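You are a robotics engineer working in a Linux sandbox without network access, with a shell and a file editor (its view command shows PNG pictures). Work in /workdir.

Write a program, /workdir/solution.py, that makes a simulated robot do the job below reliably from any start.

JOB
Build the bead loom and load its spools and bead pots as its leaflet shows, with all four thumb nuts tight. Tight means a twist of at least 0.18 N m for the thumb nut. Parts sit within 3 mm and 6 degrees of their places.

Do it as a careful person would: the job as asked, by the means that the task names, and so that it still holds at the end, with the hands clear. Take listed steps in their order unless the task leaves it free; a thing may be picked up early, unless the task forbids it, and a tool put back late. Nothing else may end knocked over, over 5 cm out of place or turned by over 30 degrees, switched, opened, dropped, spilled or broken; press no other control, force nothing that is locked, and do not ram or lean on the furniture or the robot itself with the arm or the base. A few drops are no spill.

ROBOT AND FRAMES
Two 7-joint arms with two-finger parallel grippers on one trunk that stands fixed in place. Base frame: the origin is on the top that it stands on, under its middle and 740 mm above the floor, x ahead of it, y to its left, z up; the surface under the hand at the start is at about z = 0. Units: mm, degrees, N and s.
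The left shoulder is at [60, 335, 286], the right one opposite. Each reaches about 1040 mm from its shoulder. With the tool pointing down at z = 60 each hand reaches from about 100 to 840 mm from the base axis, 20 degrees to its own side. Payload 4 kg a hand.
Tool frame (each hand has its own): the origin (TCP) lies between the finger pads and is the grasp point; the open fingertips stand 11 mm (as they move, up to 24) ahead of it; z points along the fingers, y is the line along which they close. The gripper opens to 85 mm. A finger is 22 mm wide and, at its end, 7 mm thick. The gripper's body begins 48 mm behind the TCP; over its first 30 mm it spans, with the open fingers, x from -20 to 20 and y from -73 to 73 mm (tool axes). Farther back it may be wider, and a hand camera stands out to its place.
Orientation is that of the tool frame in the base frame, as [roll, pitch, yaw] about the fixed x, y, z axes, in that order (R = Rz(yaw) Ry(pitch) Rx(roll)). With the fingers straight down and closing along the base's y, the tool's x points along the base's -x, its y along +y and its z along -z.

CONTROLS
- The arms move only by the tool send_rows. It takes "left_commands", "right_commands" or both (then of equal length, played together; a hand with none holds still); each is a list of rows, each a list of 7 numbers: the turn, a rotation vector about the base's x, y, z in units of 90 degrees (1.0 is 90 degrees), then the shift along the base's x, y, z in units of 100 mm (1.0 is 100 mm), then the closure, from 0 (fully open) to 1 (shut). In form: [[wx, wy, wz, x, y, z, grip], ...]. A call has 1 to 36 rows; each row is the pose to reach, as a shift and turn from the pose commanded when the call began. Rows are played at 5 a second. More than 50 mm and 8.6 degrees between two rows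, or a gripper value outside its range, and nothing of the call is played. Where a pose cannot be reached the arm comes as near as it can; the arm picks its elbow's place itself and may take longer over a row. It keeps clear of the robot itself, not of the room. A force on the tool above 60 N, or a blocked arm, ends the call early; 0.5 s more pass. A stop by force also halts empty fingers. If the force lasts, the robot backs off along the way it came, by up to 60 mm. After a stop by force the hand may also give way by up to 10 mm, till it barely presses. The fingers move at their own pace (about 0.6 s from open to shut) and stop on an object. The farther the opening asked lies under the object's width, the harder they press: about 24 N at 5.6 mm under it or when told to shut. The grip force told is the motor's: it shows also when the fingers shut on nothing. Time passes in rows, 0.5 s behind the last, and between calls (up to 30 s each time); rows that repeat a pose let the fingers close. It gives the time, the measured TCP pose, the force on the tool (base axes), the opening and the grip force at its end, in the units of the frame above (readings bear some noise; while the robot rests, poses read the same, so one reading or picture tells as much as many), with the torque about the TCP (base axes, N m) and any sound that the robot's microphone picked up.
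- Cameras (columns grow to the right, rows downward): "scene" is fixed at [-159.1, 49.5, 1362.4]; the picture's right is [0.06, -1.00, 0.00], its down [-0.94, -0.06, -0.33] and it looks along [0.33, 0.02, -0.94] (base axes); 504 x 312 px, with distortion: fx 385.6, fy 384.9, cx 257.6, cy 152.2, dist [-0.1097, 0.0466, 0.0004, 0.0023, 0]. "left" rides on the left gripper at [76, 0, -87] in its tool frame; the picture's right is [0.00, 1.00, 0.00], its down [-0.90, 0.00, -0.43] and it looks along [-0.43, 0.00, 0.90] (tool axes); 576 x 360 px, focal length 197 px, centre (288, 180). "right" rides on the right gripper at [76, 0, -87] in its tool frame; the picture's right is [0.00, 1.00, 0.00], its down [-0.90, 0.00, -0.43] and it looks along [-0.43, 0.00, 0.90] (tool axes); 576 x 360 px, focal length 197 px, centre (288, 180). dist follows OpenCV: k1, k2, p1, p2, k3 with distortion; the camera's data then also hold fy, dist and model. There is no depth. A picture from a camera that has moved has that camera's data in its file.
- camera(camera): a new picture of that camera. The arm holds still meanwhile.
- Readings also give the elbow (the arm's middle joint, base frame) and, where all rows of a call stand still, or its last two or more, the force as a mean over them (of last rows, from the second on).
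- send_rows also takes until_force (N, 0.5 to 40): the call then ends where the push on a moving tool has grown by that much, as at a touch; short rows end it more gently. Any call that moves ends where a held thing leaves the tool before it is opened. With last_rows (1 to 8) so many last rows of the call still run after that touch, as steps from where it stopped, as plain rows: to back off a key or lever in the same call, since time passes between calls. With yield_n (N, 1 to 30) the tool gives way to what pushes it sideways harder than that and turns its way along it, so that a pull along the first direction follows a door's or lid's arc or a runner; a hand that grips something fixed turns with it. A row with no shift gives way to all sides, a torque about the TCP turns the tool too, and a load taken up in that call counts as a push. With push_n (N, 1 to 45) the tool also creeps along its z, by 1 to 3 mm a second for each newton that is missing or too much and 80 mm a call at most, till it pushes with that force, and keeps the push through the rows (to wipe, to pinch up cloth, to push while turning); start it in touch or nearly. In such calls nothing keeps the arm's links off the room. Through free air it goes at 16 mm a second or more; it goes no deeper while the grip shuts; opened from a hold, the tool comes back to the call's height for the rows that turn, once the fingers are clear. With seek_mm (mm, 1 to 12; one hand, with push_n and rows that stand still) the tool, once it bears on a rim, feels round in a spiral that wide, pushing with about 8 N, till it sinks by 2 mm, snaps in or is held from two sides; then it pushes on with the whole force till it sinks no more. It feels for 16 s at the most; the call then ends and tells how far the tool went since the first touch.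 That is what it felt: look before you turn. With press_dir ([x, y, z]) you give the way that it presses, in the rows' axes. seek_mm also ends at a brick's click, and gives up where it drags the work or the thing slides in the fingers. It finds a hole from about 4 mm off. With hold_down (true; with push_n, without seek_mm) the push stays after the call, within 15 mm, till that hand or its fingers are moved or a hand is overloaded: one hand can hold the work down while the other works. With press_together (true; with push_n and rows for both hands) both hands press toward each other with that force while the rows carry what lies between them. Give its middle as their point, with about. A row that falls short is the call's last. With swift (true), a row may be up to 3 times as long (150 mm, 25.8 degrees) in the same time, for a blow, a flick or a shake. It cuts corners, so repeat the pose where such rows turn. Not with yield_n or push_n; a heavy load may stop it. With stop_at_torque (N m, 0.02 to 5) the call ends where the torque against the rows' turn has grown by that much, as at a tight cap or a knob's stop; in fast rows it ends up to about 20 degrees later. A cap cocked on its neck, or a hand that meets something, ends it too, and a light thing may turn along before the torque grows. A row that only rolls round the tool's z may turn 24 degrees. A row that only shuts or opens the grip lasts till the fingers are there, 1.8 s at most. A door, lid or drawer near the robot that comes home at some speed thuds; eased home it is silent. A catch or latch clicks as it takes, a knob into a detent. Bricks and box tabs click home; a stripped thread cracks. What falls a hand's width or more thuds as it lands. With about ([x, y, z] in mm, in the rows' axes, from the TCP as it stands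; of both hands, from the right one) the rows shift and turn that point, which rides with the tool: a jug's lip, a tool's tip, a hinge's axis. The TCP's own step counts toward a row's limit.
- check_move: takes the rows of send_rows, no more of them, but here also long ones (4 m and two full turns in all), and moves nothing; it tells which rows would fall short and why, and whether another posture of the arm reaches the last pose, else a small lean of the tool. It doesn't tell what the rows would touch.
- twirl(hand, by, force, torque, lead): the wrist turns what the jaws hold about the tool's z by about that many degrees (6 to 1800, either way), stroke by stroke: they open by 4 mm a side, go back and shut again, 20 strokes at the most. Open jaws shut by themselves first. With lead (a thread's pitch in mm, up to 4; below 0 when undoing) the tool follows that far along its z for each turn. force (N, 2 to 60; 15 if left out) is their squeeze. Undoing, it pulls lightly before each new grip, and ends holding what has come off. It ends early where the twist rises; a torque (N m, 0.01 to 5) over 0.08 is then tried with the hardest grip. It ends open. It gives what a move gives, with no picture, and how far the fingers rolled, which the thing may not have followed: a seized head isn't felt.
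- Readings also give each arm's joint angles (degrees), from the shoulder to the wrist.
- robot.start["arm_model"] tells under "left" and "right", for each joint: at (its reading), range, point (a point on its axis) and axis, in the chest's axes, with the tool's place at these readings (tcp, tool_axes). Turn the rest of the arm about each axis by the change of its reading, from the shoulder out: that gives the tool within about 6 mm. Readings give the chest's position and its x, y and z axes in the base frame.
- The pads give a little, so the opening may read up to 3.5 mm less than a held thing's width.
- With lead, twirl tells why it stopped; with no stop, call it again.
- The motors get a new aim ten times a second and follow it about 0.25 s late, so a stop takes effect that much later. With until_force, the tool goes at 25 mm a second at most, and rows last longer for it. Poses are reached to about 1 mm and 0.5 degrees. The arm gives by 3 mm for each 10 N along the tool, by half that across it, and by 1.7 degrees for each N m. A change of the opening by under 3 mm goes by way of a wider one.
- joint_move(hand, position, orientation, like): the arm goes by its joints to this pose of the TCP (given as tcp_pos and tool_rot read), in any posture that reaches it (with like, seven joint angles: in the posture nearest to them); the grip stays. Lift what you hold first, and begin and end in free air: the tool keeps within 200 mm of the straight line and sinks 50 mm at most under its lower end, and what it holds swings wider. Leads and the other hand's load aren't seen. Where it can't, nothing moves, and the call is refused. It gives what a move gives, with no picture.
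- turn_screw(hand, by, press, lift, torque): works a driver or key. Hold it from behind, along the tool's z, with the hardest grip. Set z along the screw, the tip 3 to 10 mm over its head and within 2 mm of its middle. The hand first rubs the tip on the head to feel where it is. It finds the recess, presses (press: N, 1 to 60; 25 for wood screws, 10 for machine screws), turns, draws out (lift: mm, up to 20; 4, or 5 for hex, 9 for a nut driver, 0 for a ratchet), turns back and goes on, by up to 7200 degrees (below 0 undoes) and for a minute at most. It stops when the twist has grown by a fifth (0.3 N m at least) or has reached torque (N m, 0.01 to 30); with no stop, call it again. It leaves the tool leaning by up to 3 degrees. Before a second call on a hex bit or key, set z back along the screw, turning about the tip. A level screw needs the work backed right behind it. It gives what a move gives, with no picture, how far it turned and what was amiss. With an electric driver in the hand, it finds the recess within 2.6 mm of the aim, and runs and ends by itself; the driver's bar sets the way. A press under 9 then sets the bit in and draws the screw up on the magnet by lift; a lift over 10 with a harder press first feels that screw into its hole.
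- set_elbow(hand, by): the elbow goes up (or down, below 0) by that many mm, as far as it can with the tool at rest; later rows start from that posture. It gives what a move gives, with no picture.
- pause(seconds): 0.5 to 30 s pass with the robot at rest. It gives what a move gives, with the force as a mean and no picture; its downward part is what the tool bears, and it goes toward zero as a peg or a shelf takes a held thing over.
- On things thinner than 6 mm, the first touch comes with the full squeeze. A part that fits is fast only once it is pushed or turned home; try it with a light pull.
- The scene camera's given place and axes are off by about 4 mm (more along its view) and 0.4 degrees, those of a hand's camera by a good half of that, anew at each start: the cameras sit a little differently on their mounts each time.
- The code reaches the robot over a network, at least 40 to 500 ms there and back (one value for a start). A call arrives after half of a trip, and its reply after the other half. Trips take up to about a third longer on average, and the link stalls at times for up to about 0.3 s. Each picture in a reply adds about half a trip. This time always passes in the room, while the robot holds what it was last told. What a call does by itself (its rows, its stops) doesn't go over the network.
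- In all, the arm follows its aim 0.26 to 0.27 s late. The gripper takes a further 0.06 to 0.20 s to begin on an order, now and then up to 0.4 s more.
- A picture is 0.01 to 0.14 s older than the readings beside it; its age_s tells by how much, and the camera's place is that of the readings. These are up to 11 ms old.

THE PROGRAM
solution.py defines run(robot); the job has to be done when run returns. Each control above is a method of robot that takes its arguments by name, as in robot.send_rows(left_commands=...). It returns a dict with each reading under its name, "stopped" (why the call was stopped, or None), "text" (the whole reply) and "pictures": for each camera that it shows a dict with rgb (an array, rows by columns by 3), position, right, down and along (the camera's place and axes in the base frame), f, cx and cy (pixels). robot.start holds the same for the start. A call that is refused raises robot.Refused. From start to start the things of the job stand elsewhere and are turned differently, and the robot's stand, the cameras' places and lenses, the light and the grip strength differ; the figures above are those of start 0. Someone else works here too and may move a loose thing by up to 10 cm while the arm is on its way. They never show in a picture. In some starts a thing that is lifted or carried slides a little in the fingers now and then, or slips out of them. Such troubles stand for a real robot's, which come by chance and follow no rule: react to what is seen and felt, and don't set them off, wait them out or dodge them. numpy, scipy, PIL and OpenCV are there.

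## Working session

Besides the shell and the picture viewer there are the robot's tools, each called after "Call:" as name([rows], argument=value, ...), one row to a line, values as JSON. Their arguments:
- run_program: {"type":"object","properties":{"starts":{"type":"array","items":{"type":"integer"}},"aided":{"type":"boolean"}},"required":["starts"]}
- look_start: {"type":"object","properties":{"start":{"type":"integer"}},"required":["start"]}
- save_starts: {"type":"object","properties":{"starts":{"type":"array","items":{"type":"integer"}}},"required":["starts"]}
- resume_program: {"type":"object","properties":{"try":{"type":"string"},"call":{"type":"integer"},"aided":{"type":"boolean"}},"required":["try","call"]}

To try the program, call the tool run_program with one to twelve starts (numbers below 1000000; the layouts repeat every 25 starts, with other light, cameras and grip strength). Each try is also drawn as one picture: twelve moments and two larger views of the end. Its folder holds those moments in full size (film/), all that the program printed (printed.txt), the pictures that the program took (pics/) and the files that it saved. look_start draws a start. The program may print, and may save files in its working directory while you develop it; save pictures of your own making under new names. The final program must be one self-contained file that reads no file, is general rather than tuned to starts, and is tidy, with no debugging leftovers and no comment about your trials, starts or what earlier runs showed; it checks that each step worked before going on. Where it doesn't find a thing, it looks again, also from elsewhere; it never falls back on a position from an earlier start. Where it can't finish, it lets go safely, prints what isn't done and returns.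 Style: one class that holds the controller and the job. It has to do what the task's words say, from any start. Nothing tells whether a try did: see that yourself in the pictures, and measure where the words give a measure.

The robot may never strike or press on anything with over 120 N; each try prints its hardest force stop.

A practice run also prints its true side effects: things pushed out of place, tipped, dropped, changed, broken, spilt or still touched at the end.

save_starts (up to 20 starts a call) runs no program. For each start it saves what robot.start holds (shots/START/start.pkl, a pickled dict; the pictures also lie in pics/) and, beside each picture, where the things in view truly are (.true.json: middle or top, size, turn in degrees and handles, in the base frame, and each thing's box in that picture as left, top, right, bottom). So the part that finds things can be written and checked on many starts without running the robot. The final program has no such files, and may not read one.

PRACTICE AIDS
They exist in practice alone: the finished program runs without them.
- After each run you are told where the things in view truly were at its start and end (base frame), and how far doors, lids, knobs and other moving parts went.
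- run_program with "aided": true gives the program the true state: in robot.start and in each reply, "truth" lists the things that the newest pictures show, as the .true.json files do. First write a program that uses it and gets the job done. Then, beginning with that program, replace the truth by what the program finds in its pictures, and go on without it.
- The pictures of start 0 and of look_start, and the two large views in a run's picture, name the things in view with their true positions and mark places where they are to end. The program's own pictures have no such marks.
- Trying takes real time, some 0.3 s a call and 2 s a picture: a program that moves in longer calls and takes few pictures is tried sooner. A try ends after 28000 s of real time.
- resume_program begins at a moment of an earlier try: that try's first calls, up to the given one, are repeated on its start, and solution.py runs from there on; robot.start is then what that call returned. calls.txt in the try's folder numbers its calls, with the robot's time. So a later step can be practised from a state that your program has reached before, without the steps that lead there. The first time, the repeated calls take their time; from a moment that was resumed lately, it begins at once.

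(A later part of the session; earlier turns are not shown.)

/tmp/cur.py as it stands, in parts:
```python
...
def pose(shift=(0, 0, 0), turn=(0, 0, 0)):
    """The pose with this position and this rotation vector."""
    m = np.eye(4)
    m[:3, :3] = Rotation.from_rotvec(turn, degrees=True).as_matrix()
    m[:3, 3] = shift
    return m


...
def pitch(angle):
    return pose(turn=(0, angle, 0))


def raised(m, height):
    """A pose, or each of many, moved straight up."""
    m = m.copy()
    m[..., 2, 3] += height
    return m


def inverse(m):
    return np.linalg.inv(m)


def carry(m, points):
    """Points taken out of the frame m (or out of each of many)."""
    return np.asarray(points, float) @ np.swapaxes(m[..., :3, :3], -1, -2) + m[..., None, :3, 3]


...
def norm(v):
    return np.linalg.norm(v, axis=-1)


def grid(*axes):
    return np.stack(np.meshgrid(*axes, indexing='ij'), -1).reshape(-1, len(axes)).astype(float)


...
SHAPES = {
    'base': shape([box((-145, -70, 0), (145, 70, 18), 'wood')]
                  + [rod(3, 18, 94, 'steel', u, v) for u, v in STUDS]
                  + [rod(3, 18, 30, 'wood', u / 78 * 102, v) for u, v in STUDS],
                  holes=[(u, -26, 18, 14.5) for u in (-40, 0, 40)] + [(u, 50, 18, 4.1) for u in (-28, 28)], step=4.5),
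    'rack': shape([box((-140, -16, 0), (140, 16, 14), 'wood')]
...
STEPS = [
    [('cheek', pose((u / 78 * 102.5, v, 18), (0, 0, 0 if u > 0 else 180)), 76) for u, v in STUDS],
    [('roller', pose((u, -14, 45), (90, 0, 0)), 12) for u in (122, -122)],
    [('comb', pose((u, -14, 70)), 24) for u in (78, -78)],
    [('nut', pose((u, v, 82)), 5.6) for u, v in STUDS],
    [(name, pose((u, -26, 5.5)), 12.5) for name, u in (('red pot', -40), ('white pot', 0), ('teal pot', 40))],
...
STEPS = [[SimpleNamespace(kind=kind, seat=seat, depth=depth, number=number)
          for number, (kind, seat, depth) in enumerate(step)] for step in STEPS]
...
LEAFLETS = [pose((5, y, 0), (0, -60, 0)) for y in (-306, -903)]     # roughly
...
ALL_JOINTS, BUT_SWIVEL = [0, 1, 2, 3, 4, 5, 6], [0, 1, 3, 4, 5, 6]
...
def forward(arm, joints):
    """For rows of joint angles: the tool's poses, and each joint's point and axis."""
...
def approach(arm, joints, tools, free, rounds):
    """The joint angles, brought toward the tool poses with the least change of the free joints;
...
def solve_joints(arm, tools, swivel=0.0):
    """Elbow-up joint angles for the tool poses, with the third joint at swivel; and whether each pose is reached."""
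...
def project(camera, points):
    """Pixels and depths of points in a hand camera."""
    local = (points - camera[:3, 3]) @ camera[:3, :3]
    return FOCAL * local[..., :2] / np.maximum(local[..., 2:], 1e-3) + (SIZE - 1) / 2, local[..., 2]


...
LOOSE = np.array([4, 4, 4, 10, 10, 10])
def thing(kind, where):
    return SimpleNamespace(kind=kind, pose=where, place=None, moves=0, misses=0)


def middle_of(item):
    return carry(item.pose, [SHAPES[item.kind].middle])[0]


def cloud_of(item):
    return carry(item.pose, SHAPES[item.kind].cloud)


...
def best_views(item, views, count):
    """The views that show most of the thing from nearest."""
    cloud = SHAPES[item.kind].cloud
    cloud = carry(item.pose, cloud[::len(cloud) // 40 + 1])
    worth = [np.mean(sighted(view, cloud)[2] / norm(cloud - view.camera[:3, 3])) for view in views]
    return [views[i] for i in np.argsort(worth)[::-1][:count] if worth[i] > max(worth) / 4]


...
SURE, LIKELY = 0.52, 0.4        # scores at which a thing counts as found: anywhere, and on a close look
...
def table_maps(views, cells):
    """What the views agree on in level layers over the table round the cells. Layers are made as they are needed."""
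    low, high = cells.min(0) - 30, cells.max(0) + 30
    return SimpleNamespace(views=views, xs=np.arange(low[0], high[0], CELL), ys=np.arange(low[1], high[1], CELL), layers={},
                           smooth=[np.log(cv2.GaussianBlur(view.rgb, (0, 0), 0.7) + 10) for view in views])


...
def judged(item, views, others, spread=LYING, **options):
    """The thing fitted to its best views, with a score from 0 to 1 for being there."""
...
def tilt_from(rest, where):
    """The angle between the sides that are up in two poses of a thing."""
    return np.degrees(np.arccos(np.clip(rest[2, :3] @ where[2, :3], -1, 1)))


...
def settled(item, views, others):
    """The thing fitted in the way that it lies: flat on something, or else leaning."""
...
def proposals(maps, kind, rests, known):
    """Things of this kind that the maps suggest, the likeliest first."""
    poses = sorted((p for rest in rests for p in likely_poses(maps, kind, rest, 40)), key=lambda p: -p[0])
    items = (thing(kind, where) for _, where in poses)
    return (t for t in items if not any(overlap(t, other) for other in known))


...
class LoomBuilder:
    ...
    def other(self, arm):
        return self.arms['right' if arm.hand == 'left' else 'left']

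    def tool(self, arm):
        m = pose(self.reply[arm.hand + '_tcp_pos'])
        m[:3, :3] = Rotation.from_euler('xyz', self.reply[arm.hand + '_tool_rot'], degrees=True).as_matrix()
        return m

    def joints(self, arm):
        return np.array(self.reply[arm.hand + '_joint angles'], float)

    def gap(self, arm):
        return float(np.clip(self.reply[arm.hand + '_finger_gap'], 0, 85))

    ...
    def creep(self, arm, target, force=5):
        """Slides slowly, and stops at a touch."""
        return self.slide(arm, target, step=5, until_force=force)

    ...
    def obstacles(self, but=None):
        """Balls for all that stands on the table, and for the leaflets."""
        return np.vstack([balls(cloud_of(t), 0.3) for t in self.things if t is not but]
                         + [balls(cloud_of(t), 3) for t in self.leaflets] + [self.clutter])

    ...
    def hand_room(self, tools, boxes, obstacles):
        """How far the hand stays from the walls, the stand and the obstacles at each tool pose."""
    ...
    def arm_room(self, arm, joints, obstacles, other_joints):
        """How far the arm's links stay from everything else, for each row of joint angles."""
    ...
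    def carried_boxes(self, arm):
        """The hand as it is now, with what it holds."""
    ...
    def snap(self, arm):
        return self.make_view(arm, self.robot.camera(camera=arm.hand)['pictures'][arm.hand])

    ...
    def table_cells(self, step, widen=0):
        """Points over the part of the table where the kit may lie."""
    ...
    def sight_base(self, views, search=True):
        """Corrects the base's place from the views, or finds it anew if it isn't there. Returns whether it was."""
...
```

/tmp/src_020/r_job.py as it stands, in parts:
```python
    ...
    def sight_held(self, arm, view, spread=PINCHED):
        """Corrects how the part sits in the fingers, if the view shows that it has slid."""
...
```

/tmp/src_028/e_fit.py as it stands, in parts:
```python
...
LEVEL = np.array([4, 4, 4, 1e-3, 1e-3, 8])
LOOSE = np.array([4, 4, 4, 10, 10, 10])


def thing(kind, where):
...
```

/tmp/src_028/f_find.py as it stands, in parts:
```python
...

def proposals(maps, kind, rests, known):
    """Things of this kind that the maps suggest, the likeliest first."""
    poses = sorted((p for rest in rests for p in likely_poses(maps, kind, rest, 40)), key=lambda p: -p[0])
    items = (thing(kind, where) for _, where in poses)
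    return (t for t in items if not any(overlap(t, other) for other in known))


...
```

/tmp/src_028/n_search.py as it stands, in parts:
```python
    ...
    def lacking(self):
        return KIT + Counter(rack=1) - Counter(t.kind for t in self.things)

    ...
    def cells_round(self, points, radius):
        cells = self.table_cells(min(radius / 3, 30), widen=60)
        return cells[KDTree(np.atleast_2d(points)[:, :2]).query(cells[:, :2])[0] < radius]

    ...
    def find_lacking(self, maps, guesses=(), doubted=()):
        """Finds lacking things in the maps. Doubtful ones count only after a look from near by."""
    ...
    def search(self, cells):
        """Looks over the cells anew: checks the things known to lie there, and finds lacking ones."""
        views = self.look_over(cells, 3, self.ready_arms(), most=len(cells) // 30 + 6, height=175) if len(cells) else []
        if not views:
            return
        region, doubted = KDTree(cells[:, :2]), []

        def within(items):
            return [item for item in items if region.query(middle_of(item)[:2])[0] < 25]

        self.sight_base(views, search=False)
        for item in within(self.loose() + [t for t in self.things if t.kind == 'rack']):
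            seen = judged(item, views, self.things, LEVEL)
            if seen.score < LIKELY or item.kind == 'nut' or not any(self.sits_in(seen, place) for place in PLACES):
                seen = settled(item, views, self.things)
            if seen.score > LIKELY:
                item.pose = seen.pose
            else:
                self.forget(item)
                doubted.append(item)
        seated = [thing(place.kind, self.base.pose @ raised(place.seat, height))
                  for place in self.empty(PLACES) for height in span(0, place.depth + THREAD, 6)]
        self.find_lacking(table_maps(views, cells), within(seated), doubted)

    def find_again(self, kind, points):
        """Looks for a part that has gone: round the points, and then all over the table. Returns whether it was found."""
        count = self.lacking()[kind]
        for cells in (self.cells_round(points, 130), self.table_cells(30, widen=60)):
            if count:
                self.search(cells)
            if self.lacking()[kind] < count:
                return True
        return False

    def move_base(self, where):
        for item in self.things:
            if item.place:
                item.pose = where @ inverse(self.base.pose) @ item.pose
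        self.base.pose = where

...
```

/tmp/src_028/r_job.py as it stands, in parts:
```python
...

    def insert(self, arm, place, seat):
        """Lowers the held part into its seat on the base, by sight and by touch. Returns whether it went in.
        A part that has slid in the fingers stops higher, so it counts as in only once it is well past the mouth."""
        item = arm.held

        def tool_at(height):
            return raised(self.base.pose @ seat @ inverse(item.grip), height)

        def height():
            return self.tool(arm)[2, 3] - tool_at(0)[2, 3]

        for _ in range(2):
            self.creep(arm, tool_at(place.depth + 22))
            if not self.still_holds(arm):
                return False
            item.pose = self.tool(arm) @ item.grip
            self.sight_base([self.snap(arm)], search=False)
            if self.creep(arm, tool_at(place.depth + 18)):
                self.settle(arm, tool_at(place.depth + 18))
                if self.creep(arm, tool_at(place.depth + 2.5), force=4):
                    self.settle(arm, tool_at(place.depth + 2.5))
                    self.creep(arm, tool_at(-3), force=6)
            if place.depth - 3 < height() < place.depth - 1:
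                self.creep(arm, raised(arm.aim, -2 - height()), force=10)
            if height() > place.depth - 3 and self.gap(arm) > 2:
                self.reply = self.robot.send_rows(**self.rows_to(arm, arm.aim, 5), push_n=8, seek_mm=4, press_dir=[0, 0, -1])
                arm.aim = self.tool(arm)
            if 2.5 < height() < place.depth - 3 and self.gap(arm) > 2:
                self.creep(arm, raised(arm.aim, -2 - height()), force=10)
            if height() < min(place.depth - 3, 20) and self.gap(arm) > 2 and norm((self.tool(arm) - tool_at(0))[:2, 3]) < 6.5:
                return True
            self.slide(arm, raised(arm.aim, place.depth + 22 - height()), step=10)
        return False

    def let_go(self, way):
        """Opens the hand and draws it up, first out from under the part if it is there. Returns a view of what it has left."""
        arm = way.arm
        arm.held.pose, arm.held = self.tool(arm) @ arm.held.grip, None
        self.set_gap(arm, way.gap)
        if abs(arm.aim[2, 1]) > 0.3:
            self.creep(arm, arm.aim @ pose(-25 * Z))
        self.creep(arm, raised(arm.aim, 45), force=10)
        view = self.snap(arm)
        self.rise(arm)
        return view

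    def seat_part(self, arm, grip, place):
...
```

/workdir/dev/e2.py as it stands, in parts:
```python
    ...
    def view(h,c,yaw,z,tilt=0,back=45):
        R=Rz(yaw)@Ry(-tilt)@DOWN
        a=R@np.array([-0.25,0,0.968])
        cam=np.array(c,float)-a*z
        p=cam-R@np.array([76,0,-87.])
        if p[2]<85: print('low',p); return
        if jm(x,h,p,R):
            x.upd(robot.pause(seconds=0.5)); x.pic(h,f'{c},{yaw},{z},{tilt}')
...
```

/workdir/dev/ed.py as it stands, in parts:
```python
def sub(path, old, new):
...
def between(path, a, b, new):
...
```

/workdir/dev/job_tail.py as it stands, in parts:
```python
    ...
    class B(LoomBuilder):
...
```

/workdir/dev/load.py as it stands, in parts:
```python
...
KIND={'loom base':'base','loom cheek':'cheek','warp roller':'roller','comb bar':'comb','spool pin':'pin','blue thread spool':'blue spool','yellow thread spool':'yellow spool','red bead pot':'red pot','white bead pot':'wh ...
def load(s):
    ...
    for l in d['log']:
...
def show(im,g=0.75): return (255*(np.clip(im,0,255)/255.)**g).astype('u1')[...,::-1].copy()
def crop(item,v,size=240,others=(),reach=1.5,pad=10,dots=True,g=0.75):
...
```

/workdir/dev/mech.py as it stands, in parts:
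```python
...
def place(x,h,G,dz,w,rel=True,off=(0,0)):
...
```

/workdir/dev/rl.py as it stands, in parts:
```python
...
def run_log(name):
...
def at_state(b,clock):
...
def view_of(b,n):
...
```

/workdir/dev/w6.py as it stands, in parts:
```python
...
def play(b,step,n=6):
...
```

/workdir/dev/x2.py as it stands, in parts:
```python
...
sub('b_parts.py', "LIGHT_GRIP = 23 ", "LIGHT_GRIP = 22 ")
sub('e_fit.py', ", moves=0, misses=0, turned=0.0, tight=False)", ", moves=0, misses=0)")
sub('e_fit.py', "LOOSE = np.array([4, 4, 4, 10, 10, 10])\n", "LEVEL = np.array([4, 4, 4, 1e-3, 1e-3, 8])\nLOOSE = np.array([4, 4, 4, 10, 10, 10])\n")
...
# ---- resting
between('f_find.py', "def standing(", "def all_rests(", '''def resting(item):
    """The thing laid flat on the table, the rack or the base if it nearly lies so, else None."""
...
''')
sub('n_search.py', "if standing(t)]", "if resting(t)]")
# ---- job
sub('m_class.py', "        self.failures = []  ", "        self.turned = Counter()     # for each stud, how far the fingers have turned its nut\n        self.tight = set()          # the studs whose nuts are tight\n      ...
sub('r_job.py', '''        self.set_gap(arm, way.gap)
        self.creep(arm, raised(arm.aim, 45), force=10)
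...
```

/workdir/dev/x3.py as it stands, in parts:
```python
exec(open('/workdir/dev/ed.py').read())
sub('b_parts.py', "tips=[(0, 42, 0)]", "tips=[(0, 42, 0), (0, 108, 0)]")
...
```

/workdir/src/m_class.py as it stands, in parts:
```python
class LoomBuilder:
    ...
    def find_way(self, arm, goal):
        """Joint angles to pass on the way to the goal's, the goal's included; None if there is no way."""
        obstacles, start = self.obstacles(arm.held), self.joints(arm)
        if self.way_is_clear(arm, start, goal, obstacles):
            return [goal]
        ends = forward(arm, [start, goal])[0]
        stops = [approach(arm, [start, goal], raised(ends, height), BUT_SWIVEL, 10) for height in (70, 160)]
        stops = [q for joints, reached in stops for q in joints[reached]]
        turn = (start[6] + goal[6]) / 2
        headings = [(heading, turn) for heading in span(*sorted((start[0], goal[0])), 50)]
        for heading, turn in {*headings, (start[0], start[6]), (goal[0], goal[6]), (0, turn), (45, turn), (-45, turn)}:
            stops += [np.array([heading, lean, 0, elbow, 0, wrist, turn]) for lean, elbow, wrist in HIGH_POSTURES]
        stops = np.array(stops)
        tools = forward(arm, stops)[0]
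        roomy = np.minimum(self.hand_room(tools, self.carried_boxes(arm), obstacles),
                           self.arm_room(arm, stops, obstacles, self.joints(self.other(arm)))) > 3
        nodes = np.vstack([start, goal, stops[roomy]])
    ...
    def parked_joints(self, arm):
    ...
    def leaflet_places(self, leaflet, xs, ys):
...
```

```bash
cd /workdir; cat > /tmp/h.py <<'E'
exec(open('/workdir/dev/rl.py').read())
SN=np.array([0.7,0.7,0.7,1,1,1])
out=[]
for name in sys.argv[2:]:
    b=run_log(name)
    for n,l in enumerate(b.log[:330]):
        if l['why']!='insert' or not any(t['held'] for t in l['things']): continue
        v=view_of(b,n); it=v.held
        tr=[t for t in v.truth or [] if KIND.get(t['name'])==it.kind and norm(np.array(t['centre'])-middle_of(it))<30]
        d=(np.array(tr[0]['centre'])-middle_of(it))@v.tool[:3,:3] if tr else np.full(3,np.nan)
        shifts=np.array([k*Z for k in range(0,25,2)]+[k*X for k in range(-16,17,2) if k]+[k*Z for k in range(-8,0,2)])
        S=[judged(thing(it.kind,v.tool@pose(s)@it.grip),[v],[],SN,reaches=(2,1.5)) for s in shifts]
        out.append((name,n,it.kind,d,shifts,np.array([[s.score,s.support,s.seen,*((middle_of(s)-middle_of(it))@v.tool[:3,:3])] for s in S])))
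pickle.dump(out,open(sys.argv[1],'wb'))
E
(OMP_NUM_THREADS=1 python3 /tmp/h.py /tmp/h1.pkl 028_start{55,76,87,88,91,96} 024_start11 & OMP_NUM_THREADS=1 python3 /tmp/h.py /tmp/h2.pkl 027_start{66,68,71,74} 024_start{12,18,19} 022_start{2,4}; wait)
cat > /tmp/h3.py <<'E'
import pickle,numpy as np
np.set_printoptions(precision=1,suppress=True)
o=pickle.load(open('/tmp/h1.pkl','rb'))+pickle.load(open('/tmp/h2.pkl','rb'))
from collections import defaultdict
N=defaultdict(list)
for name,n,k,d,sh,S in o:
    i=S[:,0].argmax(); m=np.linalg.norm(d)
    N[k.split()[-1]].append(S[0,0])
    if m>3 or (np.linalg.norm(S[i,3:])>2.5 and S[i,0]>S[0,0]+0.03): print(name[1:3],name[-2:],n,k,'true',d,'nom %.2f best %.2f n%d'%(S[0,0],S[i,0],S[i,2]),S[i,3:])
for k,v in N.items(): print(k,len(v),np.percentile(v,[0,10,50,90]).round(2).tolist())
E
python3 /tmp/h3.py
```

```text
28 55 91 comb true [-0.2 -0.   0.3] nom 0.59 best 0.67 n76 [-0.3 -0.   4.1]
28 55 153 pin true [ 0.7  0.2 19.6] nom 0.36 best 0.65 n54 [-0.  -0.1 18. ]
28 55 154 pin true [-0.6  0.4 17.7] nom 0.30 best 0.61 n50 [-0.2  0.1 15.9]
28 55 167 pin true [ 0.6 -0.2 -0.1] nom 0.08 best 0.21 n7 [-16.   0.   0.]
28 76 65 cheek true [-1.2  0.2  2.1] nom 0.35 best 0.43 n94 [ 0.2  0.  10. ]
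28 76 209 pin true [-0.1  0.2  0.3] nom 0.49 best 0.56 n13 [ 0.  0. -6.]
28 87 37 cheek true [ 0.8 -0.1 18.9] nom 0.22 best 0.40 n77 [-0.2  0.  21.8]
28 88 80 comb true [-9.   0.3 -0.2] nom 0.24 best 0.53 n49 [-10.1  -0.1   0. ]
28 88 81 comb true [-9.1  0.  -0.2] nom 0.24 best 0.51 n50 [-10.2  -0.1  -0. ]
28 91 42 cheek true [ 8.7 -0.   9.4] nom 0.47 best 0.58 n26 [-0. -0. -8.]
28 96 187 pin true [ 0.2  0.  18.5] nom 0.27 best 0.57 n56 [-0.1  0.2 18. ]
28 96 188 pin true [ 0.2 -0.2 16.6] nom 0.31 best 0.58 n49 [-0.1  0.1 13.9]
24 11 59 cheek true [ 0.1 -0.2  6.9] nom 0.47 best 0.58 n67 [ 0.1 -0.   4. ]
24 11 309 pin true [-0.8 -0.1 18.2] nom 0.28 best 0.50 n50 [-0. -0. 16.]
24 11 310 pin true [-2.1 -0.1 15.8] nom 0.45 best 0.59 n9 [-7.9 -0.   0. ]
27 66 40 cheek true [ 7.  -0.4  7.4] nom 0.29 best 0.55 n27 [-0.3 -0.  -8.1]
27 66 148 roller true [-0.3 -0.2 -1.5] nom 0.41 best 0.51 n84 [-0.3  0.   3.9]
27 66 149 roller true [-0.6  0.2 -5.3] nom 0.32 best 0.41 n87 [ 0.3 -0.1  8.1]
27 66 163 roller true [ 4.3  0.4 -1.4] nom 0.51 best 0.51 n82 [ 0.2 -0.1  0. ]
27 66 164 roller true [ 3.3 -0.3 -5.2] nom 0.24 best 0.32 n100 [-0.2  0.1 15.9]
27 66 180 roller true [ 0.4  0.2 -2.2] nom 0.23 best 0.32 n103 [-0.1  0.  12. ]
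27 66 181 roller true [ 1.1 -0.5 -3.6] nom 0.23 best 0.36 n98 [ 0. -0. 10.]
27 66 198 roller true [-1.1  0.2 -6. ] nom 0.17 best 0.24 n78 [-6.2 -0.1 -0.1]
27 66 214 roller true [ 2.1  0.4 -2.5] nom 0.31 best 0.43 n83 [-0.1 -0.1  6. ]
27 66 215 roller true [ 3.2  0.1 -5.4] nom 0.24 best 0.37 n86 [-0.1 -0.1 12. ]
27 66 225 roller true [ 1.2  0.2 -1.8] nom 0.33 best 0.44 n101 [-0.  -0.1 10. ]
27 66 240 roller true [-0.6  0.1 -0.4] nom 0.25 best 0.52 n78 [-0.  -0.1 -6.1]
27 66 241 roller true [-0.5  0.5 -1.3] nom 0.14 best 0.28 n76 [-6.1 -0.1 -0. ]
27 66 268 roller true [ 0.3 -0.1 -2.6] nom 0.35 best 0.42 n83 [-0.3 -0.1 10. ]
27 68 24 cheek true [-0.2  0.2 13.5] nom 0.33 best 0.58 n74 [-0.1  0.3 12. ]
27 68 71 nut true [nan nan nan] nom 0.39 best 0.70 n40 [-0.1  0.3  4. ]
27 68 86 nut true [nan nan nan] nom 0.35 best 0.49 n33 [-0.2  0.  -4.1]
27 71 74 cheek true [ 0.1  0.2 -1.5] nom 0.57 best 0.62 n63 [-0.2 -0.   3.8]
27 71 107 cheek true [-12.8   0.2   1.8] nom 0.18 best 0.28 n60 [-12.1   0.   -0.1]
24 12 45 cheek true [-0.3 -0.4  3.4] nom 0.36 best 0.45 n66 [-0.  -0.1  2. ]
24 12 185 nut true [nan nan nan] nom 0.30 best 0.39 n55 [ 0.1 -0.  -6. ]
24 18 65 roller true [-1.3 -0.2  4.7] nom 0.21 best 0.43 n84 [-0.2  0.1  8. ]
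24 19 26 cheek true [-2.2  0.5  7.8] nom 0.42 best 0.47 n51 [-0.1  0.2  4. ]
22 t2 124 pin true [-0.8 -0.3  9.2] nom 0.44 best 0.65 n33 [-0.2  0.1  7.9]
22 t4 57 cheek true [ 3.3 -0.6  5.8] nom 0.41 best 0.43 n76 [-0.1 -0.2 14. ]
cheek 73 [0.18, 0.4, 0.66, 0.75]
roller 44 [0.14, 0.24, 0.53, 0.61]
comb 29 [0.24, 0.49, 0.59, 0.65]
nut 53 [0.3, 0.42, 0.55, 0.72]
pot 34 [0.17, 0.35, 0.45, 0.55]
pin 27 [0.08, 0.29, 0.45, 0.62]
spool 18 [0.37, 0.44, 0.55, 0.67]
```

```bash
cd /workdir; cat > /tmp/e.py <<'E'
exec(open('/workdir/dev/ed.py').read())
sub('r_job.py','''    def insert(self, arm, place, seat):''','''    def sight_held(self, arm, view):
        """Corrects the held part's place in the hand, if the view plainly shows that it has slid along or across the fingers."""
        item = arm.held

        def seen(shift):
            return judged(thing(item.kind, view.tool @ pose(shift) @ item.grip), [view], [], HELD, reaches=(2, 1.5))

        score = seen(np.zeros(3)).score
        if score < LIKELY:
            shifts = [k * Z for k in range(6, 25, 2)] + [k * side * X for k in range(4, 17, 2) for side in (1, -1)]
            shift, best = max(((shift, seen(shift)) for shift in shifts), key=lambda found: found[1].score * (found[1].seen > 35))
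            if best.score > max(score + 0.2, 0.48):
                item.grip = pose(shift) @ item.grip
        item.pose = view.tool @ item.grip

    def insert(self, arm, place, seat):''')
sub('r_job.py','''            item.pose = self.tool(arm) @ item.grip
            self.sight_base([self.snap(arm)], search=False)
            if self.creep(arm, tool_at(place.depth + 18)):''','''            view = self.snap(arm)
            self.sight_held(arm, view)
            self.sight_base([view], search=False)
            if self.creep(arm, tool_at(place.depth + 18)):''')
sub('r_job.py','''            if place.depth - 3 < height() < place.depth - 1:''','''            home = min(place.depth - 3, 20, height() - place.depth + 6 if height() > place.depth - 3 else np.inf)
            if place.depth - 3 < height() < place.depth - 1:''')
sub('r_job.py','''            if height() < min(place.depth - 3, 20) and self.gap(arm) > 2 and norm((self.tool(arm) - tool_at(0))[:2, 3]) < 6.5:''','''            if height() < home and self.gap(arm) > 2 and norm((self.tool(arm) - tool_at(0))[:2, 3]) < 5.5:''')
sub('e_fit.py','''LOOSE = np.array([4, 4, 4, 10, 10, 10])
''','''LOOSE = np.array([4, 4, 4, 10, 10, 10])
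HELD = np.array([0.7, 0.7, 0.7, 1, 1, 1])
''')
E
python3 /tmp/e.py; sed -n 53,60p runs/028_start88/trace.txt | cut -c1-200; grep -h "SEEK" runs/02[478]_*/trace.txt | grep -o "first touch.*\|irst touch.*" | tr -d "']" | sed 's/.*\[//' | tr '\n' ';'; cat > /tmp/q.py <<'E'
exec(open('/workdir/dev/rl.py').read())
b=run_log('028_start88')
ims=[]
for n in range(83,89):
    v=view_of(b,n); t=[t for t in v.truth if t['name']=='comb bar' and t['centre'][2]<70]
    if n==83: print(t)
    px,_=project(v.camera,np.array([332,512,52.])); A=np.array([[2.2,0,200-2.2*px[0]],[0,2.2,200-2.2*px[1]]]); ims.append(show(cv2.warpAffine(v.rgb,A,(400,400),flags=cv2.INTER_CUBIC)))
cv2.imwrite('v/a.png',np.vstack([np.hstack(ims[:3]),np.hstack(ims[3:])]))
E
python3 /tmp/q.py
```

```text
823   seen seat_part 82 0.28=0.45x0.39 n95 [1.4, 0.2] 0.5
911   SEARCH [350.0, 485.0] 30 views 83-101 gone ['comb[351.0, 486.0, 80.0]t0'] new [] moved []
911 PLAN comb NONE 0s w1264
1007   SEARCH [362.0, 409.0] 60 views 102-121 gone [] new [] moved []
1195   SEARCH [252.0, 318.0] 584 views 122-160 gone [] new [] moved []
1195 PLAN comb NONE 0s w1577
1299   SEARCH [362.0, 409.0] 60 views 161-184 gone [] new [] moved []
1505   SEARCH [252.0, 318.0] 584 views 185-224 gone [] new [] moved []
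-2.2, -1.6, -6.8;-1.1, 1.8, -0.3;-4.2, -4.5, -2.7;-5.5, 3.1, -2.8;0.6, 10.0, -5.3;-2.4, 1.8, -6.0;-1.4, 1.1, -0.9;-2.8, -3.2, -6.6;-1.7, -4.5, -0.9;1.6, -0.4, -12.8;0.2, -2.0, -12.9;-0.4, 0.0, -6.0;0.1, 1.1, -2.2;-1.0, -0.3, -6.3;-5.2, 0.3, -7.0;-5.7, 2.1, -2.5;2.4, -0.6, -7.4;-6.2, 0.5, -3.0;-0.5, 0.1, -11.6;2.1, -3.4, -3.7;3.7, -1.5, -0.3;1.3, 1.8, -4.9;-1.9, -8.0, -3.8;1.1, -5.9, -3.1;3.7, -0.2, -5.1;-6.7, 0.8, -4.0;-1.2, -0.1, -4.6;-6.8, -1.2, -1.3;0.7, 0.6, -5.3;0.6, -7.4, -2.0;0.5, 0.6, -7.8;4.8, 0.1, -7.2;1.9, -0.6, -11.1;5.0, -0.7, -6.1;1.4, 0.3, -9.9;3.9, 1.9, -5.6;0.1, 0.4, -8.6;3.3, 0.3, -5.3;3.4, -0.5, -7.2;0.4, -2.8, -9.0;7.5, -0.7, -4.7;2.8, 6.8, -4.1;-3.1, 1.5, -11.0;5.5, -0.5, -9.5;2.4, 1.9, -7.8;-3.2, 0.6, -6.1;4.3, -2.1, -0.9;-0.9, 7.8, -2.8;-2.6, -1.0, -0.4;-4.7, -3.9, -3.1;-1.0, -0.9, -8.4;-2.7, 0.7, -6.1;-2.8, -0.5, 0.3;4.5, -9.2, -0.4;3.8, 4.4, -0.1;4.8, -1.9, -2.9;-5.1, 3.8, -0.7;1.5, -5.0, -1.0;4.2, -2.3, -3.1;-5.3, 0.4, -0.8;1.6, 5.1, 0.0;2.3, 5.0, -0.1;-5.1, 2.9, -0.2;-5.4, 2.4, -0.2;-3.2, -3.0, -7.0;1.0, -1.5, -10.2;-0.3, 0.2, -11.9;0.0, -1.4, -72.8;-0.9, -0.2, -2.7;-3.8, 2.5, -0.5;-0.5, 0.8, -0.5;-2.1, 5.9, -5.6;-1.8, 1.6, -1.4;0.9, 1.6, -75.7;0.4, 0.1, -1.7;-0.2, 0.3, -1.7;2.1, 4.6, -7.6;-0.2, 1.2, -1.0;[{'name': 'comb bar', 'centre': [335.0, 512.0, 53.0], 'size': [20.0, 104.0, 19.0], 'yaw': -130.0, 'tilt': 136, 'foot_top_z': [13.0, 93.0]}]
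```

View /workdir/v/a.png

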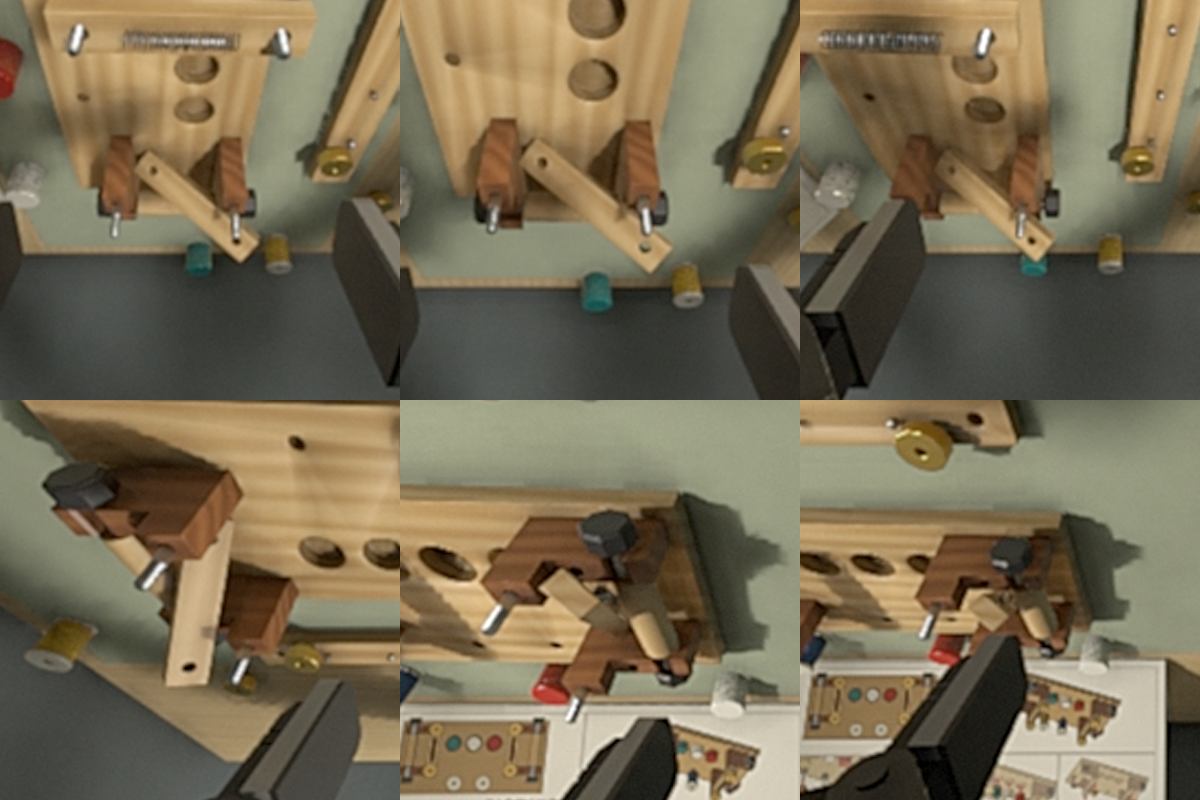

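```bash
cd /workdir; cat > /tmp/q.py <<'E'
exec(open('/workdir/dev/rl.py').read())
b=run_log('028_start88'); at_state(b,911)
views=[view_of(b,n) for n in range(102,122)]; at_state(b,911)
def odd_rests(kind):
    model=SHAPES[kind]; found=[]
    for rest in model.rests+model.leans+[m for m in model.tips]+[pose(turn=(0,180,0))@model.rests[0]]*(not model.round):
        cloud=carry(rest,model.cloud); ext=np.ptp(cloud,axis=0)
        axis=Y if ext[0]>ext[1] else X
        for slant in ((0,22,44,-22,-44) if ext[:2].max()>50 else (0,)):
            m=pose(turn=axis*slant)@rest; m=pose(-carry(m,[model.middle])[0]*(1,1,0))@m; m=raised(m,-carry(m,model.cloud)[:,2].min())
            found+=[raised(m,h) for h in ((0,16,32,48) if slant else (28,40,52,68,80))]
    return found
t=time.process_time()
maps=table_maps(views,cloud_of(b.base)); R=odd_rests('comb'); print(len(R))
P=list(islice(proposals(maps,'comb',R,b.things),150)); print(time.process_time()-t)
S=[settled(p,views,b.things) for p in P]; print(time.process_time()-t)
for i in np.argsort([-s.score for s in S])[:6]: print(i,round(S[i].score,2),middle_of(S[i]).round(),round(tilt_from(np.eye(4),S[i].pose)),S[i].seen)
print([(i,middle_of(p).round().tolist(),round(tilt_from(np.eye(4),p.pose))) for i,p in enumerate(P) if norm(middle_of(p)-(335,512,53))<15][:6])
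E
python3 /tmp/q.py
```

```text
126
18.884483064999998
43.005995488
10 0.28 [339. 507.  38.] 136 548
0 0.28 [335. 506.  54.] 158 848
4 0.28 [327. 513.  38.] 136 540
34 0.28 [334. 510.  38.] 158 640
24 0.27 [341. 505.  38.] 136 576
19 0.27 [331. 511.  38.] 136 563
[(0, [334.0, 506.0, 54.0], 158), (1, [334.0, 508.0, 54.0], 136), (2, [329.0, 511.0, 54.0], 158), (3, [327.0, 516.0, 59.0], 119), (5, [332.0, 508.0, 54.0], 136), (6, [332.0, 508.0, 43.0], 119)]
```

```bash
cd /workdir; cat >> /tmp/q.py <<'E'
t=time.process_time()
def groped(item,views,others):
    best=judged(item,views,others,LOOSE)
    for _ in range(3):
        frame=pose(middle_of(best))
        tries=[judged(thing(item.kind,frame@pose(s,r)@inverse(frame)@best.pose),views,others,LOOSE,reaches=(5,3,2,1.5)) for s,r in [(np.zeros(3),k*a) for a in best.pose[:3,:3].T for k in (-16,16)]+[(k*a,np.zeros(3)) for a in best.pose[:3,:3].T for k in (-5,5)]]
        new=max(tries,key=lambda t:t.score)
        if new.score<best.score+0.02: break
        best=new
    return best
for i in range(8):
    s=groped(P[i],views,b.things); print(i,round(s.score,2),round(s.support,2),middle_of(s).round(),round(tilt_from(np.eye(4),s.pose)),s.seen,round(time.process_time()-t))
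    if i==0 or s.score>B.score: B=s
cv2.imwrite('v/a.png',np.hstack([crop(B,v,300,b.things) for v in best_views(B,views,5)]))
E
sed -i 's/,150)); print/,20)); print/' /tmp/q.py; python3 /tmp/q.py | tail -8
```

```text
0 0.31 0.34 [337. 505.  58.] 157 790 2
1 0.34 0.38 [335. 508.  53.] 151 809 4
2 0.59 0.73 [334. 511.  53.] 136 870 6
3 0.48 0.59 [334. 512.  51.] 134 869 9
4 0.34 0.41 [326. 512.  35.] 141 482 11
5 0.58 0.71 [335. 511.  53.] 137 814 13
6 0.23 0.3 [332. 508.  43.] 118 638 14
7 0.22 0.28 [337. 503.  58.] 131 828 15
```

View /workdir/v/a.png

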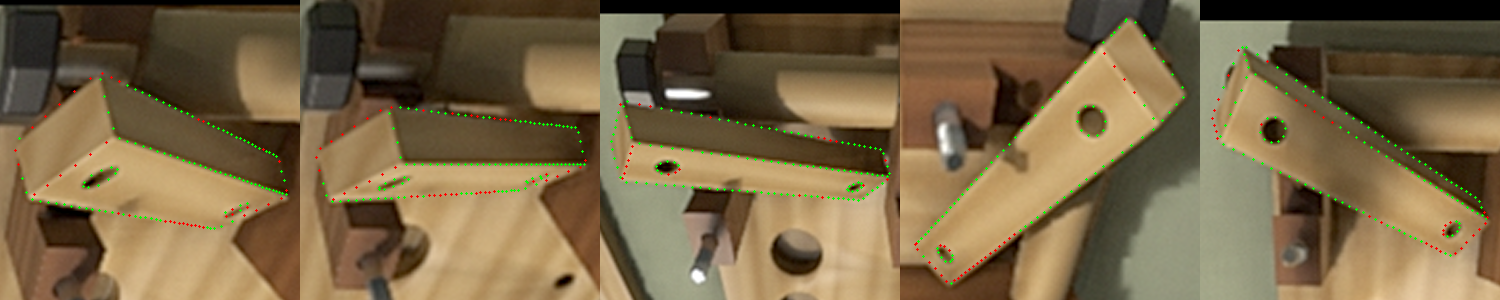

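```bash
cd /workdir; cat > /tmp/e.py <<'E'
exec(open('/workdir/dev/ed.py').read())
sub('f_find.py','''def proposals(maps, kind, rests, known):''','''def odd_rests(kind):
    """The ways in which a thing may have come to lie on others: high up, or aslant."""
    model, found = SHAPES[kind], []
    for rest in model.rests + model.leans + [pitch(180)] * (not model.round):
        across = (Y, X)[np.argmax(np.ptp(carry(rest, model.cloud), axis=0)[:2])]
        for slant, height in grid((0, 22, -22, 44, -44), range(14, 95, 13)):
            turn = pose(turn=slant * across) @ rest
            found.append(pose(height * Z - carry(turn, [model.middle])[0]) @ turn)
    return [where for where in found if carry(where, model.cloud)[:, 2].min() > -5]


def groped(item, views, others):
    """The thing fitted from a rough guess, by trying turns and shifts along its own axes for as long as they help."""
    best = judged(item, views, others, LOOSE)
    nudges = [m for axis in (X, -X, Y, -Y, Z, -Z) for m in (pose(5 * axis), pose(turn=16 * axis))]
    middle = pose(SHAPES[item.kind].middle)
    for _ in range(3):
        tried = max((judged(thing(item.kind, best.pose @ middle @ nudge @ inverse(middle)), views, others, LOOSE)
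                     for nudge in nudges), key=lambda t: t.score)
        if tried.score < best.score + 0.02:
            break
        best = tried
    return best


def proposals(maps, kind, rests, known):''')
sub('n_search.py','''        """Looks over the cells anew: checks the things known to lie there, and finds lacking ones."""''',
'''        """Looks over the cells anew: checks the things known to lie there, and finds lacking ones. Returns the views."""''')
sub('n_search.py','''        if not views:
            return
''','''        if not views:
            return views
''')
sub('n_search.py','''        self.find_lacking(table_maps(views, cells), within(seated), doubted)
''','''        self.find_lacking(table_maps(views, cells), within(seated), doubted)
        return views
''')
between('n_search.py','''    def find_again(self, kind, points):''','''    def move_base(''','''    def find_again(self, kind, points):
        """Looks for a part that has gone: round the points, then all over the table, and last in odd poses
        round the points and on the loom. Returns whether it was found."""
        count, views = self.lacking()[kind], []
        for cells in (self.cells_round(points, 130), self.table_cells(30, widen=60)):
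            if self.lacking()[kind] == count > 0:
                views += self.search(cells)
        for region in (cloud_of(self.base), np.vstack([points - 90, points + 90])):
            if self.lacking()[kind] == count and views:
                maps = table_maps(views, region)
                fits = [groped(t, views, self.things) for t in islice(proposals(maps, kind, odd_rests(kind), self.things), 12)]
                self.find_lacking(maps, doubted=[t for t in sorted(fits, key=lambda t: -t.score)[:2] if t.score > LIKELY])
        return self.lacking()[kind] < count

''')
E
python3 /tmp/e.py; cat > /tmp/q.py <<'E'
exec(open('/workdir/dev/w6.py').read())
b=run_log('028_start88'); at_state(b,911)
V=[[view_of(b,n) for n in range(102,122)],[view_of(b,n) for n in range(122,161)]]; at_state(b,911); b.turned=Counter()
b.search=lambda cells: V.pop(0); b.look_over=lambda *a,**k: print('near look') or []
t=time.process_time(); print(b.find_again('comb',middle_of(b.base)),time.process_time()-t,middle_of(b.things[-1]),b.things[-1].score)
print(play(b,STEPS[2]))
E
python3 /tmp/q.py
```

```text
near look
near look
True 105.196842401 [334.67 511.51  52.66] 0.6032401517573311
(True, ['comb 136>108 l c102=g9+6+12 t7/38 3s', 'comb 90>42 l c39=g5+17+1 t28/16 1s', 'comb 0>seat l c2=g2+0+0 t0/0 2s'])
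```

```bash
cd /workdir; head -24 runs/028_start89/trace.txt | cut -c1-190; cat > /tmp/q.py <<'E'
exec(open('/workdir/dev/w6.py').read())
b=run_log('028_start89')
for l in b.log[:14]: print(round(l['clock']),l['hand'],l['why'],np.round(l['last']['left_joint angles']).tolist(),np.round(l['last']['left_tcp_pos']).tolist(),np.round(l['last']['right_joint angles']).tolist())
for f in sorted(glob.glob('/workdir/shots/*/start.pkl'),key=lambda f:int(f.split('/')[-2])):
    s=pickle.load(open(f,'rb'))
    for h in ('left','right'):
        q=np.array(s[h+'_joint angles'])
        if abs(q[0])>60 or abs(q[2])>60 or q[1]<-20: print(f.split('/')[-2],h,q.round())
print(len(glob.glob('/workdir/shots/*/start.pkl')))
E
python3 /tmp/q.py
```

```text
0   TRAVEL FAILED left [-129.0, -42.0, -72.0, 100.0, -40.0, 94.0, -121.0] [0.0, -25.0, 0.0, 60.0, 0.0, 60.0, -121.0]  way False
0   TRAVEL FAILED left [-129.0, -42.0, -72.0, 100.0, -40.0, 94.0, -121.0] [0.0, -25.0, 0.0, 60.0, 0.0, 60.0, -121.0]  way False
0   TRAVEL FAILED left [-129.0, -42.0, -72.0, 100.0, -40.0, 94.0, -121.0] [0.0, -25.0, 0.0, 60.0, 0.0, 60.0, -121.0]  way False
0   TRAVEL FAILED left [-129.0, -42.0, -72.0, 100.0, -40.0, 94.0, -121.0] [0.0, -25.0, 0.0, 60.0, 0.0, 60.0, -121.0]  way False
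0   TRAVEL FAILED left [-129.0, -42.0, -72.0, 100.0, -40.0, 94.0, -121.0] [0.0, -25.0, 0.0, 60.0, 0.0, 60.0, -121.0]  way False
0   TRAVEL FAILED left [-129.0, -42.0, -72.0, 100.0, -40.0, 94.0, -121.0] [0.0, -25.0, 0.0, 60.0, 0.0, 60.0, -121.0]  way False
0   TRAVEL FAILED left [-129.0, -42.0, -72.0, 100.0, -40.0, 94.0, -121.0] [0.0, -25.0, 0.0, 60.0, 0.0, 60.0, -121.0]  way False
0   TRAVEL FAILED left [-129.0, -42.0, -72.0, 100.0, -40.0, 94.0, -121.0] [0.0, -25.0, 0.0, 60.0, 0.0, 60.0, -121.0]  way False
0   TRAVEL FAILED left [-129.0, -42.0, -72.0, 100.0, -40.0, 94.0, -121.0] [0.0, -25.0, 0.0, 60.0, 0.0, 60.0, -121.0]  way False
0   TRAVEL FAILED left [-129.0, -42.0, -72.0, 100.0, -40.0, 94.0, -121.0] [0.0, -25.0, 0.0, 60.0, 0.0, 60.0, -121.0]  way False
0   TRAVEL FAILED left [-129.0, -42.0, -72.0, 100.0, -40.0, 94.0, -121.0] [0.0, -25.0, 0.0, 60.0, 0.0, 60.0, -121.0]  way False
0   TRAVEL FAILED left [-129.0, -42.0, -72.0, 100.0, -40.0, 94.0, -121.0] [0.0, -25.0, 0.0, 60.0, 0.0, 60.0, -121.0]  way False
0   TRAVEL FAILED left [-129.0, -42.0, -72.0, 100.0, -40.0, 94.0, -121.0] [0.0, -25.0, 0.0, 60.0, 0.0, 60.0, -121.0]  way False
0   TRAVEL FAILED left [-129.0, -42.0, -72.0, 100.0, -40.0, 94.0, -121.0] [0.0, -25.0, 0.0, 60.0, 0.0, 60.0, -121.0]  way False
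47   REFUSED it found no way there; nothing moved [371.0, 329.0, 898.0] [0.0, -25.0, 0.0, 60.0, 0.0, 60.0, -120.0]
134 kit True [510. 410.] 15 {} ['left', 'right'] cpu 85 wall 405
134 PLAN AHEAD nut[270.0, 234.0, 8.0]t180 right 62.3 1
181   SEARCH [270.0, 236.0] 42 views 22-25 gone ['nut[270.0, 234.0, 8.0]t180'] new ['nut[271.0, 250.0, 8.0]t180 0.57'] moved []
181   PICK FAILED
181 PLAN cheek[202.0, 308.0, 26.0]t0 right c3=g2+0+1 t0/0 gap33 seat[102.0, 26.0] 7s w485
213   TEST DROP
216   DROPPED cheek at [202.0, 305.0, 168.0] had gap 16.0 in pick_up
236   SEARCH [204.0, 302.0] 57 views 27-32 gone [] new ['cheek[201.0, 308.0, 26.0]t0 0.75'] moved []
236 PLAN cheek[201.0, 308.0, 26.0]t0 right c3=g2+0+1 t0/0 gap33 seat[102.0, -54.0] 7s w579
13 left look_over [39.0, 11.0, -3.0, 117.0, 1.0, 52.0, -42.0] [307.0, 111.0, 195.0] [2.0, -25.0, 0.0, 60.0, 2.0, 60.0, 132.0]
16 left look_over [44.0, 25.0, -1.0, 103.0, -18.0, 71.0, -37.0] [229.0, 28.0, 195.0] [2.0, -25.0, 0.0, 60.0, 2.0, 60.0, 132.0]
20 left look_over [68.0, 31.0, -2.0, 86.0, 1.0, 63.0, 19.0] [229.0, -139.0, 195.0] [2.0, -25.0, 0.0, 60.0, 2.0, 60.0, 132.0]
22 left look_over [64.0, 21.0, -0.0, 110.0, 11.0, 73.0, 20.0] [229.0, 112.0, 196.0] [2.0, -25.0, 0.0, 60.0, 2.0, 60.0, 132.0]
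25 left look_over [61.0, 35.0, -1.0, 78.0, 1.0, 67.0, 27.0] [308.0, -139.0, 195.0] [2.0, -25.0, 0.0, 60.0, 2.0, 60.0, 132.0]
33 left look_over [18.0, -10.0, 1.0, 138.0, 0.0, 51.0, -108.0] [229.0, 277.0, 195.0] [2.0, -25.0, 0.0, 60.0, 2.0, 60.0, 132.0]
35 left look_over [16.0, 2.0, 4.0, 128.0, -0.0, 50.0, -102.0] [307.0, 277.0, 195.0] [2.0, -25.0, 0.0, 60.0, 2.0, 60.0, 132.0]
39 left look_over [60.0, 13.0, -1.0, 114.0, 0.0, 53.0, -151.0] [229.0, 28.0, 195.0] [2.0, -25.0, 0.0, 60.0, 2.0, 60.0, 132.0]
45 left look_over [38.0, 15.0, 1.0, 112.0, -0.0, 53.0, -127.0] [345.0, 112.0, 195.0] [2.0, -25.0, 0.0, 60.0, 2.0, 60.0, 132.0]
47 left look_over [33.0, 22.0, 2.0, 101.0, -1.0, 57.0, -120.0] [423.0, 112.0, 195.0] [2.0, -25.0, 0.0, 60.0, 2.0, 60.0, 132.0]
60 right look_over [-1.0, -25.0, 0.0, 60.0, -2.0, 60.0, -119.0] [371.0, 329.0, 897.0] [57.0, 34.0, -0.0, 80.0, 0.0, 66.0, 33.0]
62 right look_over [-1.0, -25.0, 0.0, 60.0, -2.0, 60.0, -119.0] [371.0, 329.0, 897.0] [50.0, 41.0, -0.0, 68.0, 0.0, 72.0, 39.0]
65 right look_over [-1.0, -25.0, 0.0, 60.0, -2.0, 60.0, -119.0] [371.0, 329.0, 897.0] [80.0, 36.0, -3.0, 82.0, 31.0, 61.0, 83.0]
98 right look_over [-1.0, -25.0, 0.0, 60.0, -2.0, 60.0, -119.0] [371.0, 329.0, 897.0] [74.0, 22.0, -4.0, 110.0, 2.0, 48.0, 102.0]
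2 left [-80.   5.  10.  93.  -1.  82. -89.]
10 left [  59.   18.   83.  102.  -19.   76. -152.]
14 left [ -65.  -28.  -46.  117.  -20.   84. -155.]
17 left [ -88.  -25.  -46.  111.  -17.   87. -134.]
23 left [  57.   14.   75.   92.  -13.   84. -162.]
26 left [ 81. -14.  61. 100.  12.  87. 159.]
27 left [-86.   5.   5.  94.  -0.  82. -90.]
28
```

```bash
cd /workdir; cat > /tmp/e.py <<'E'
exec(open('/workdir/dev/ed.py').read())
sub('m_class.py','''        stops = [approach(arm, [start, goal], raised(ends, height), BUT_SWIVEL, 10) for height in (70, 160)]
''','''        stops = [approach(arm, [start, goal], raised(ends, height), BUT_SWIVEL, 10) for height in (70, 160)]
        stops += [solve_joints(arm, raised(ends[:1], 70), share * start[2]) for share in (0, 0.5) if abs(start[2]) > 35]
''')
E
python3 /tmp/e.py; cat > /tmp/q.py <<'E'
exec(open('/workdir/dev/w6.py').read())
b=run_log('028_start89'); b.corner=np.array([510.,410]); b.leaflets = [t for leaflet in LEAFLETS for t in b.leaflet_places(leaflet, [-20], (-60, 60))]
a=b.arms['left']; b.reply=dict(b.reply)
for q in ([-129,-42,-72,100,-40,94,-121],[-65,-28,-46,117,-20,84,-155],[-88,-25,-46,111,-17,87,-134],[81,-14,61,100,12,87,159],[59,18,83,102,-19,76,-152],[57,14,75,92,-13,84,-162],[-150,-45,-90,100,-40,94,-121],[129,-42,72,100,40,94,121]):
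    b.reply['left_joint angles']=q; t=time.process_time()
    w=b.find_way(a,b.parked_joints(a)); print(q,forward(a,q)[0][0][:3,3].round(),w and np.round(w).tolist(),round(time.process_time()-t,1))
E
python3 /tmp/q.py
```

```text
[-129, -42, -72, 100, -40, 94, -121] [401. 368. 304.] None 0.0
[-65, -28, -46, 117, -20, 84, -155] [253. 274. 309.] [[0.0, -25.0, 0.0, 60.0, 0.0, 60.0, -150.0]] 0.0
[-88, -25, -46, 111, -17, 87, -134] [268. 372. 338.] [[0.0, -20.0, 0.0, 120.0, 0.0, 80.0, -134.0], [0.0, -25.0, 0.0, 60.0, 0.0, 60.0, -134.0]] 0.1
[81, -14, 61, 100, 12, 87, 159] [343. 305. 371.] [[40.0, 15.0, 0.0, 95.0, 0.0, 70.0, 154.0], [0.0, -25.0, 0.0, 60.0, 0.0, 60.0, 150.0]] 0.1
[59, 18, 83, 102, -19, 76, -152] [415. 356. 299.] [[0.0, 15.0, 0.0, 95.0, 0.0, 70.0, -151.0], [0.0, -25.0, 0.0, 60.0, 0.0, 60.0, -150.0]] 0.1
[57, 14, 75, 92, -13, 84, -162] [427. 344. 351.] [[0.0, 15.0, 0.0, 95.0, 0.0, 70.0, -156.0], [0.0, -25.0, 0.0, 60.0, 0.0, 60.0, -150.0]] 0.1
[-150, -45, -90, 100, -40, 94, -121] [391. 411. 233.] [[0.0, -25.0, 0.0, 60.0, 0.0, 60.0, -121.0]] 0.0
[129, -42, 72, 100, 40, 94, 121] [401. 268. 321.] [[45.0, 15.0, 0.0, 95.0, 0.0, 70.0, 121.0], [0.0, -25.0, 0.0, 60.0, 0.0, 60.0, 121.0]] 0.1
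```

```bash
cd /workdir; cat >> /tmp/q.py <<'E'
q=np.array([-129,-42,-72,100,-40,94,-121.]); b.reply['left_joint angles']=q; arm=a; ob=b.obstacles(); ends=forward(a,[q])[0]
for share in (0,0.5):
    g,ok=solve_joints(arm, raised(ends[:1], 70), share * q[2]); g=g[0]
    J=np.linspace(q,g,12); T=forward(a,J)[0]; print(g.round(),ok,T[:,:3,3].round().tolist()); print(b.hand_room(T,b.carried_boxes(a),ob).round(),b.arm_room(a,J,ob,b.joints(b.other(a))).round())
E
python3 /tmp/q.py | tail -4
```

```text
[  -7.    4.   -0.   90.    0.   86. -173.] [False] [[401.0, 368.0, 304.0], [390.0, 350.0, 342.0], [376.0, 338.0, 375.0], [362.0, 333.0, 402.0], [350.0, 335.0, 421.0], [342.0, 341.0, 433.0], [340.0, 350.0, 438.0], [344.0, 360.0, 435.0], [354.0, 368.0, 426.0], [367.0, 372.0, 412.0], [383.0, 373.0, 394.0], [401.0, 368.0, 374.0]]
[  1.  15.  15.  15.  15.  15.  14.   2.  -6. -10.  -8.   1.] [33. 61. 46. 28. 41. 54. 35. 18.  7.  4. 12. 33.]
[ -39.    6.  -36.   89.    3.   86. -177.] [False] [[401.0, 368.0, 304.0], [390.0, 354.0, 332.0], [379.0, 344.0, 356.0], [368.0, 339.0, 377.0], [359.0, 339.0, 393.0], [353.0, 342.0, 404.0], [351.0, 348.0, 411.0], [353.0, 355.0, 413.0], [359.0, 362.0, 410.0], [370.0, 367.0, 402.0], [384.0, 369.0, 390.0], [401.0, 368.0, 374.0]]
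[ 1. 15. 15. 15. 15. 15. 15. 12.  5. -0. -2.  1.] [33. 53. 65. 52. 55. 60. 50. 40. 31. 25. 26. 14.]
```

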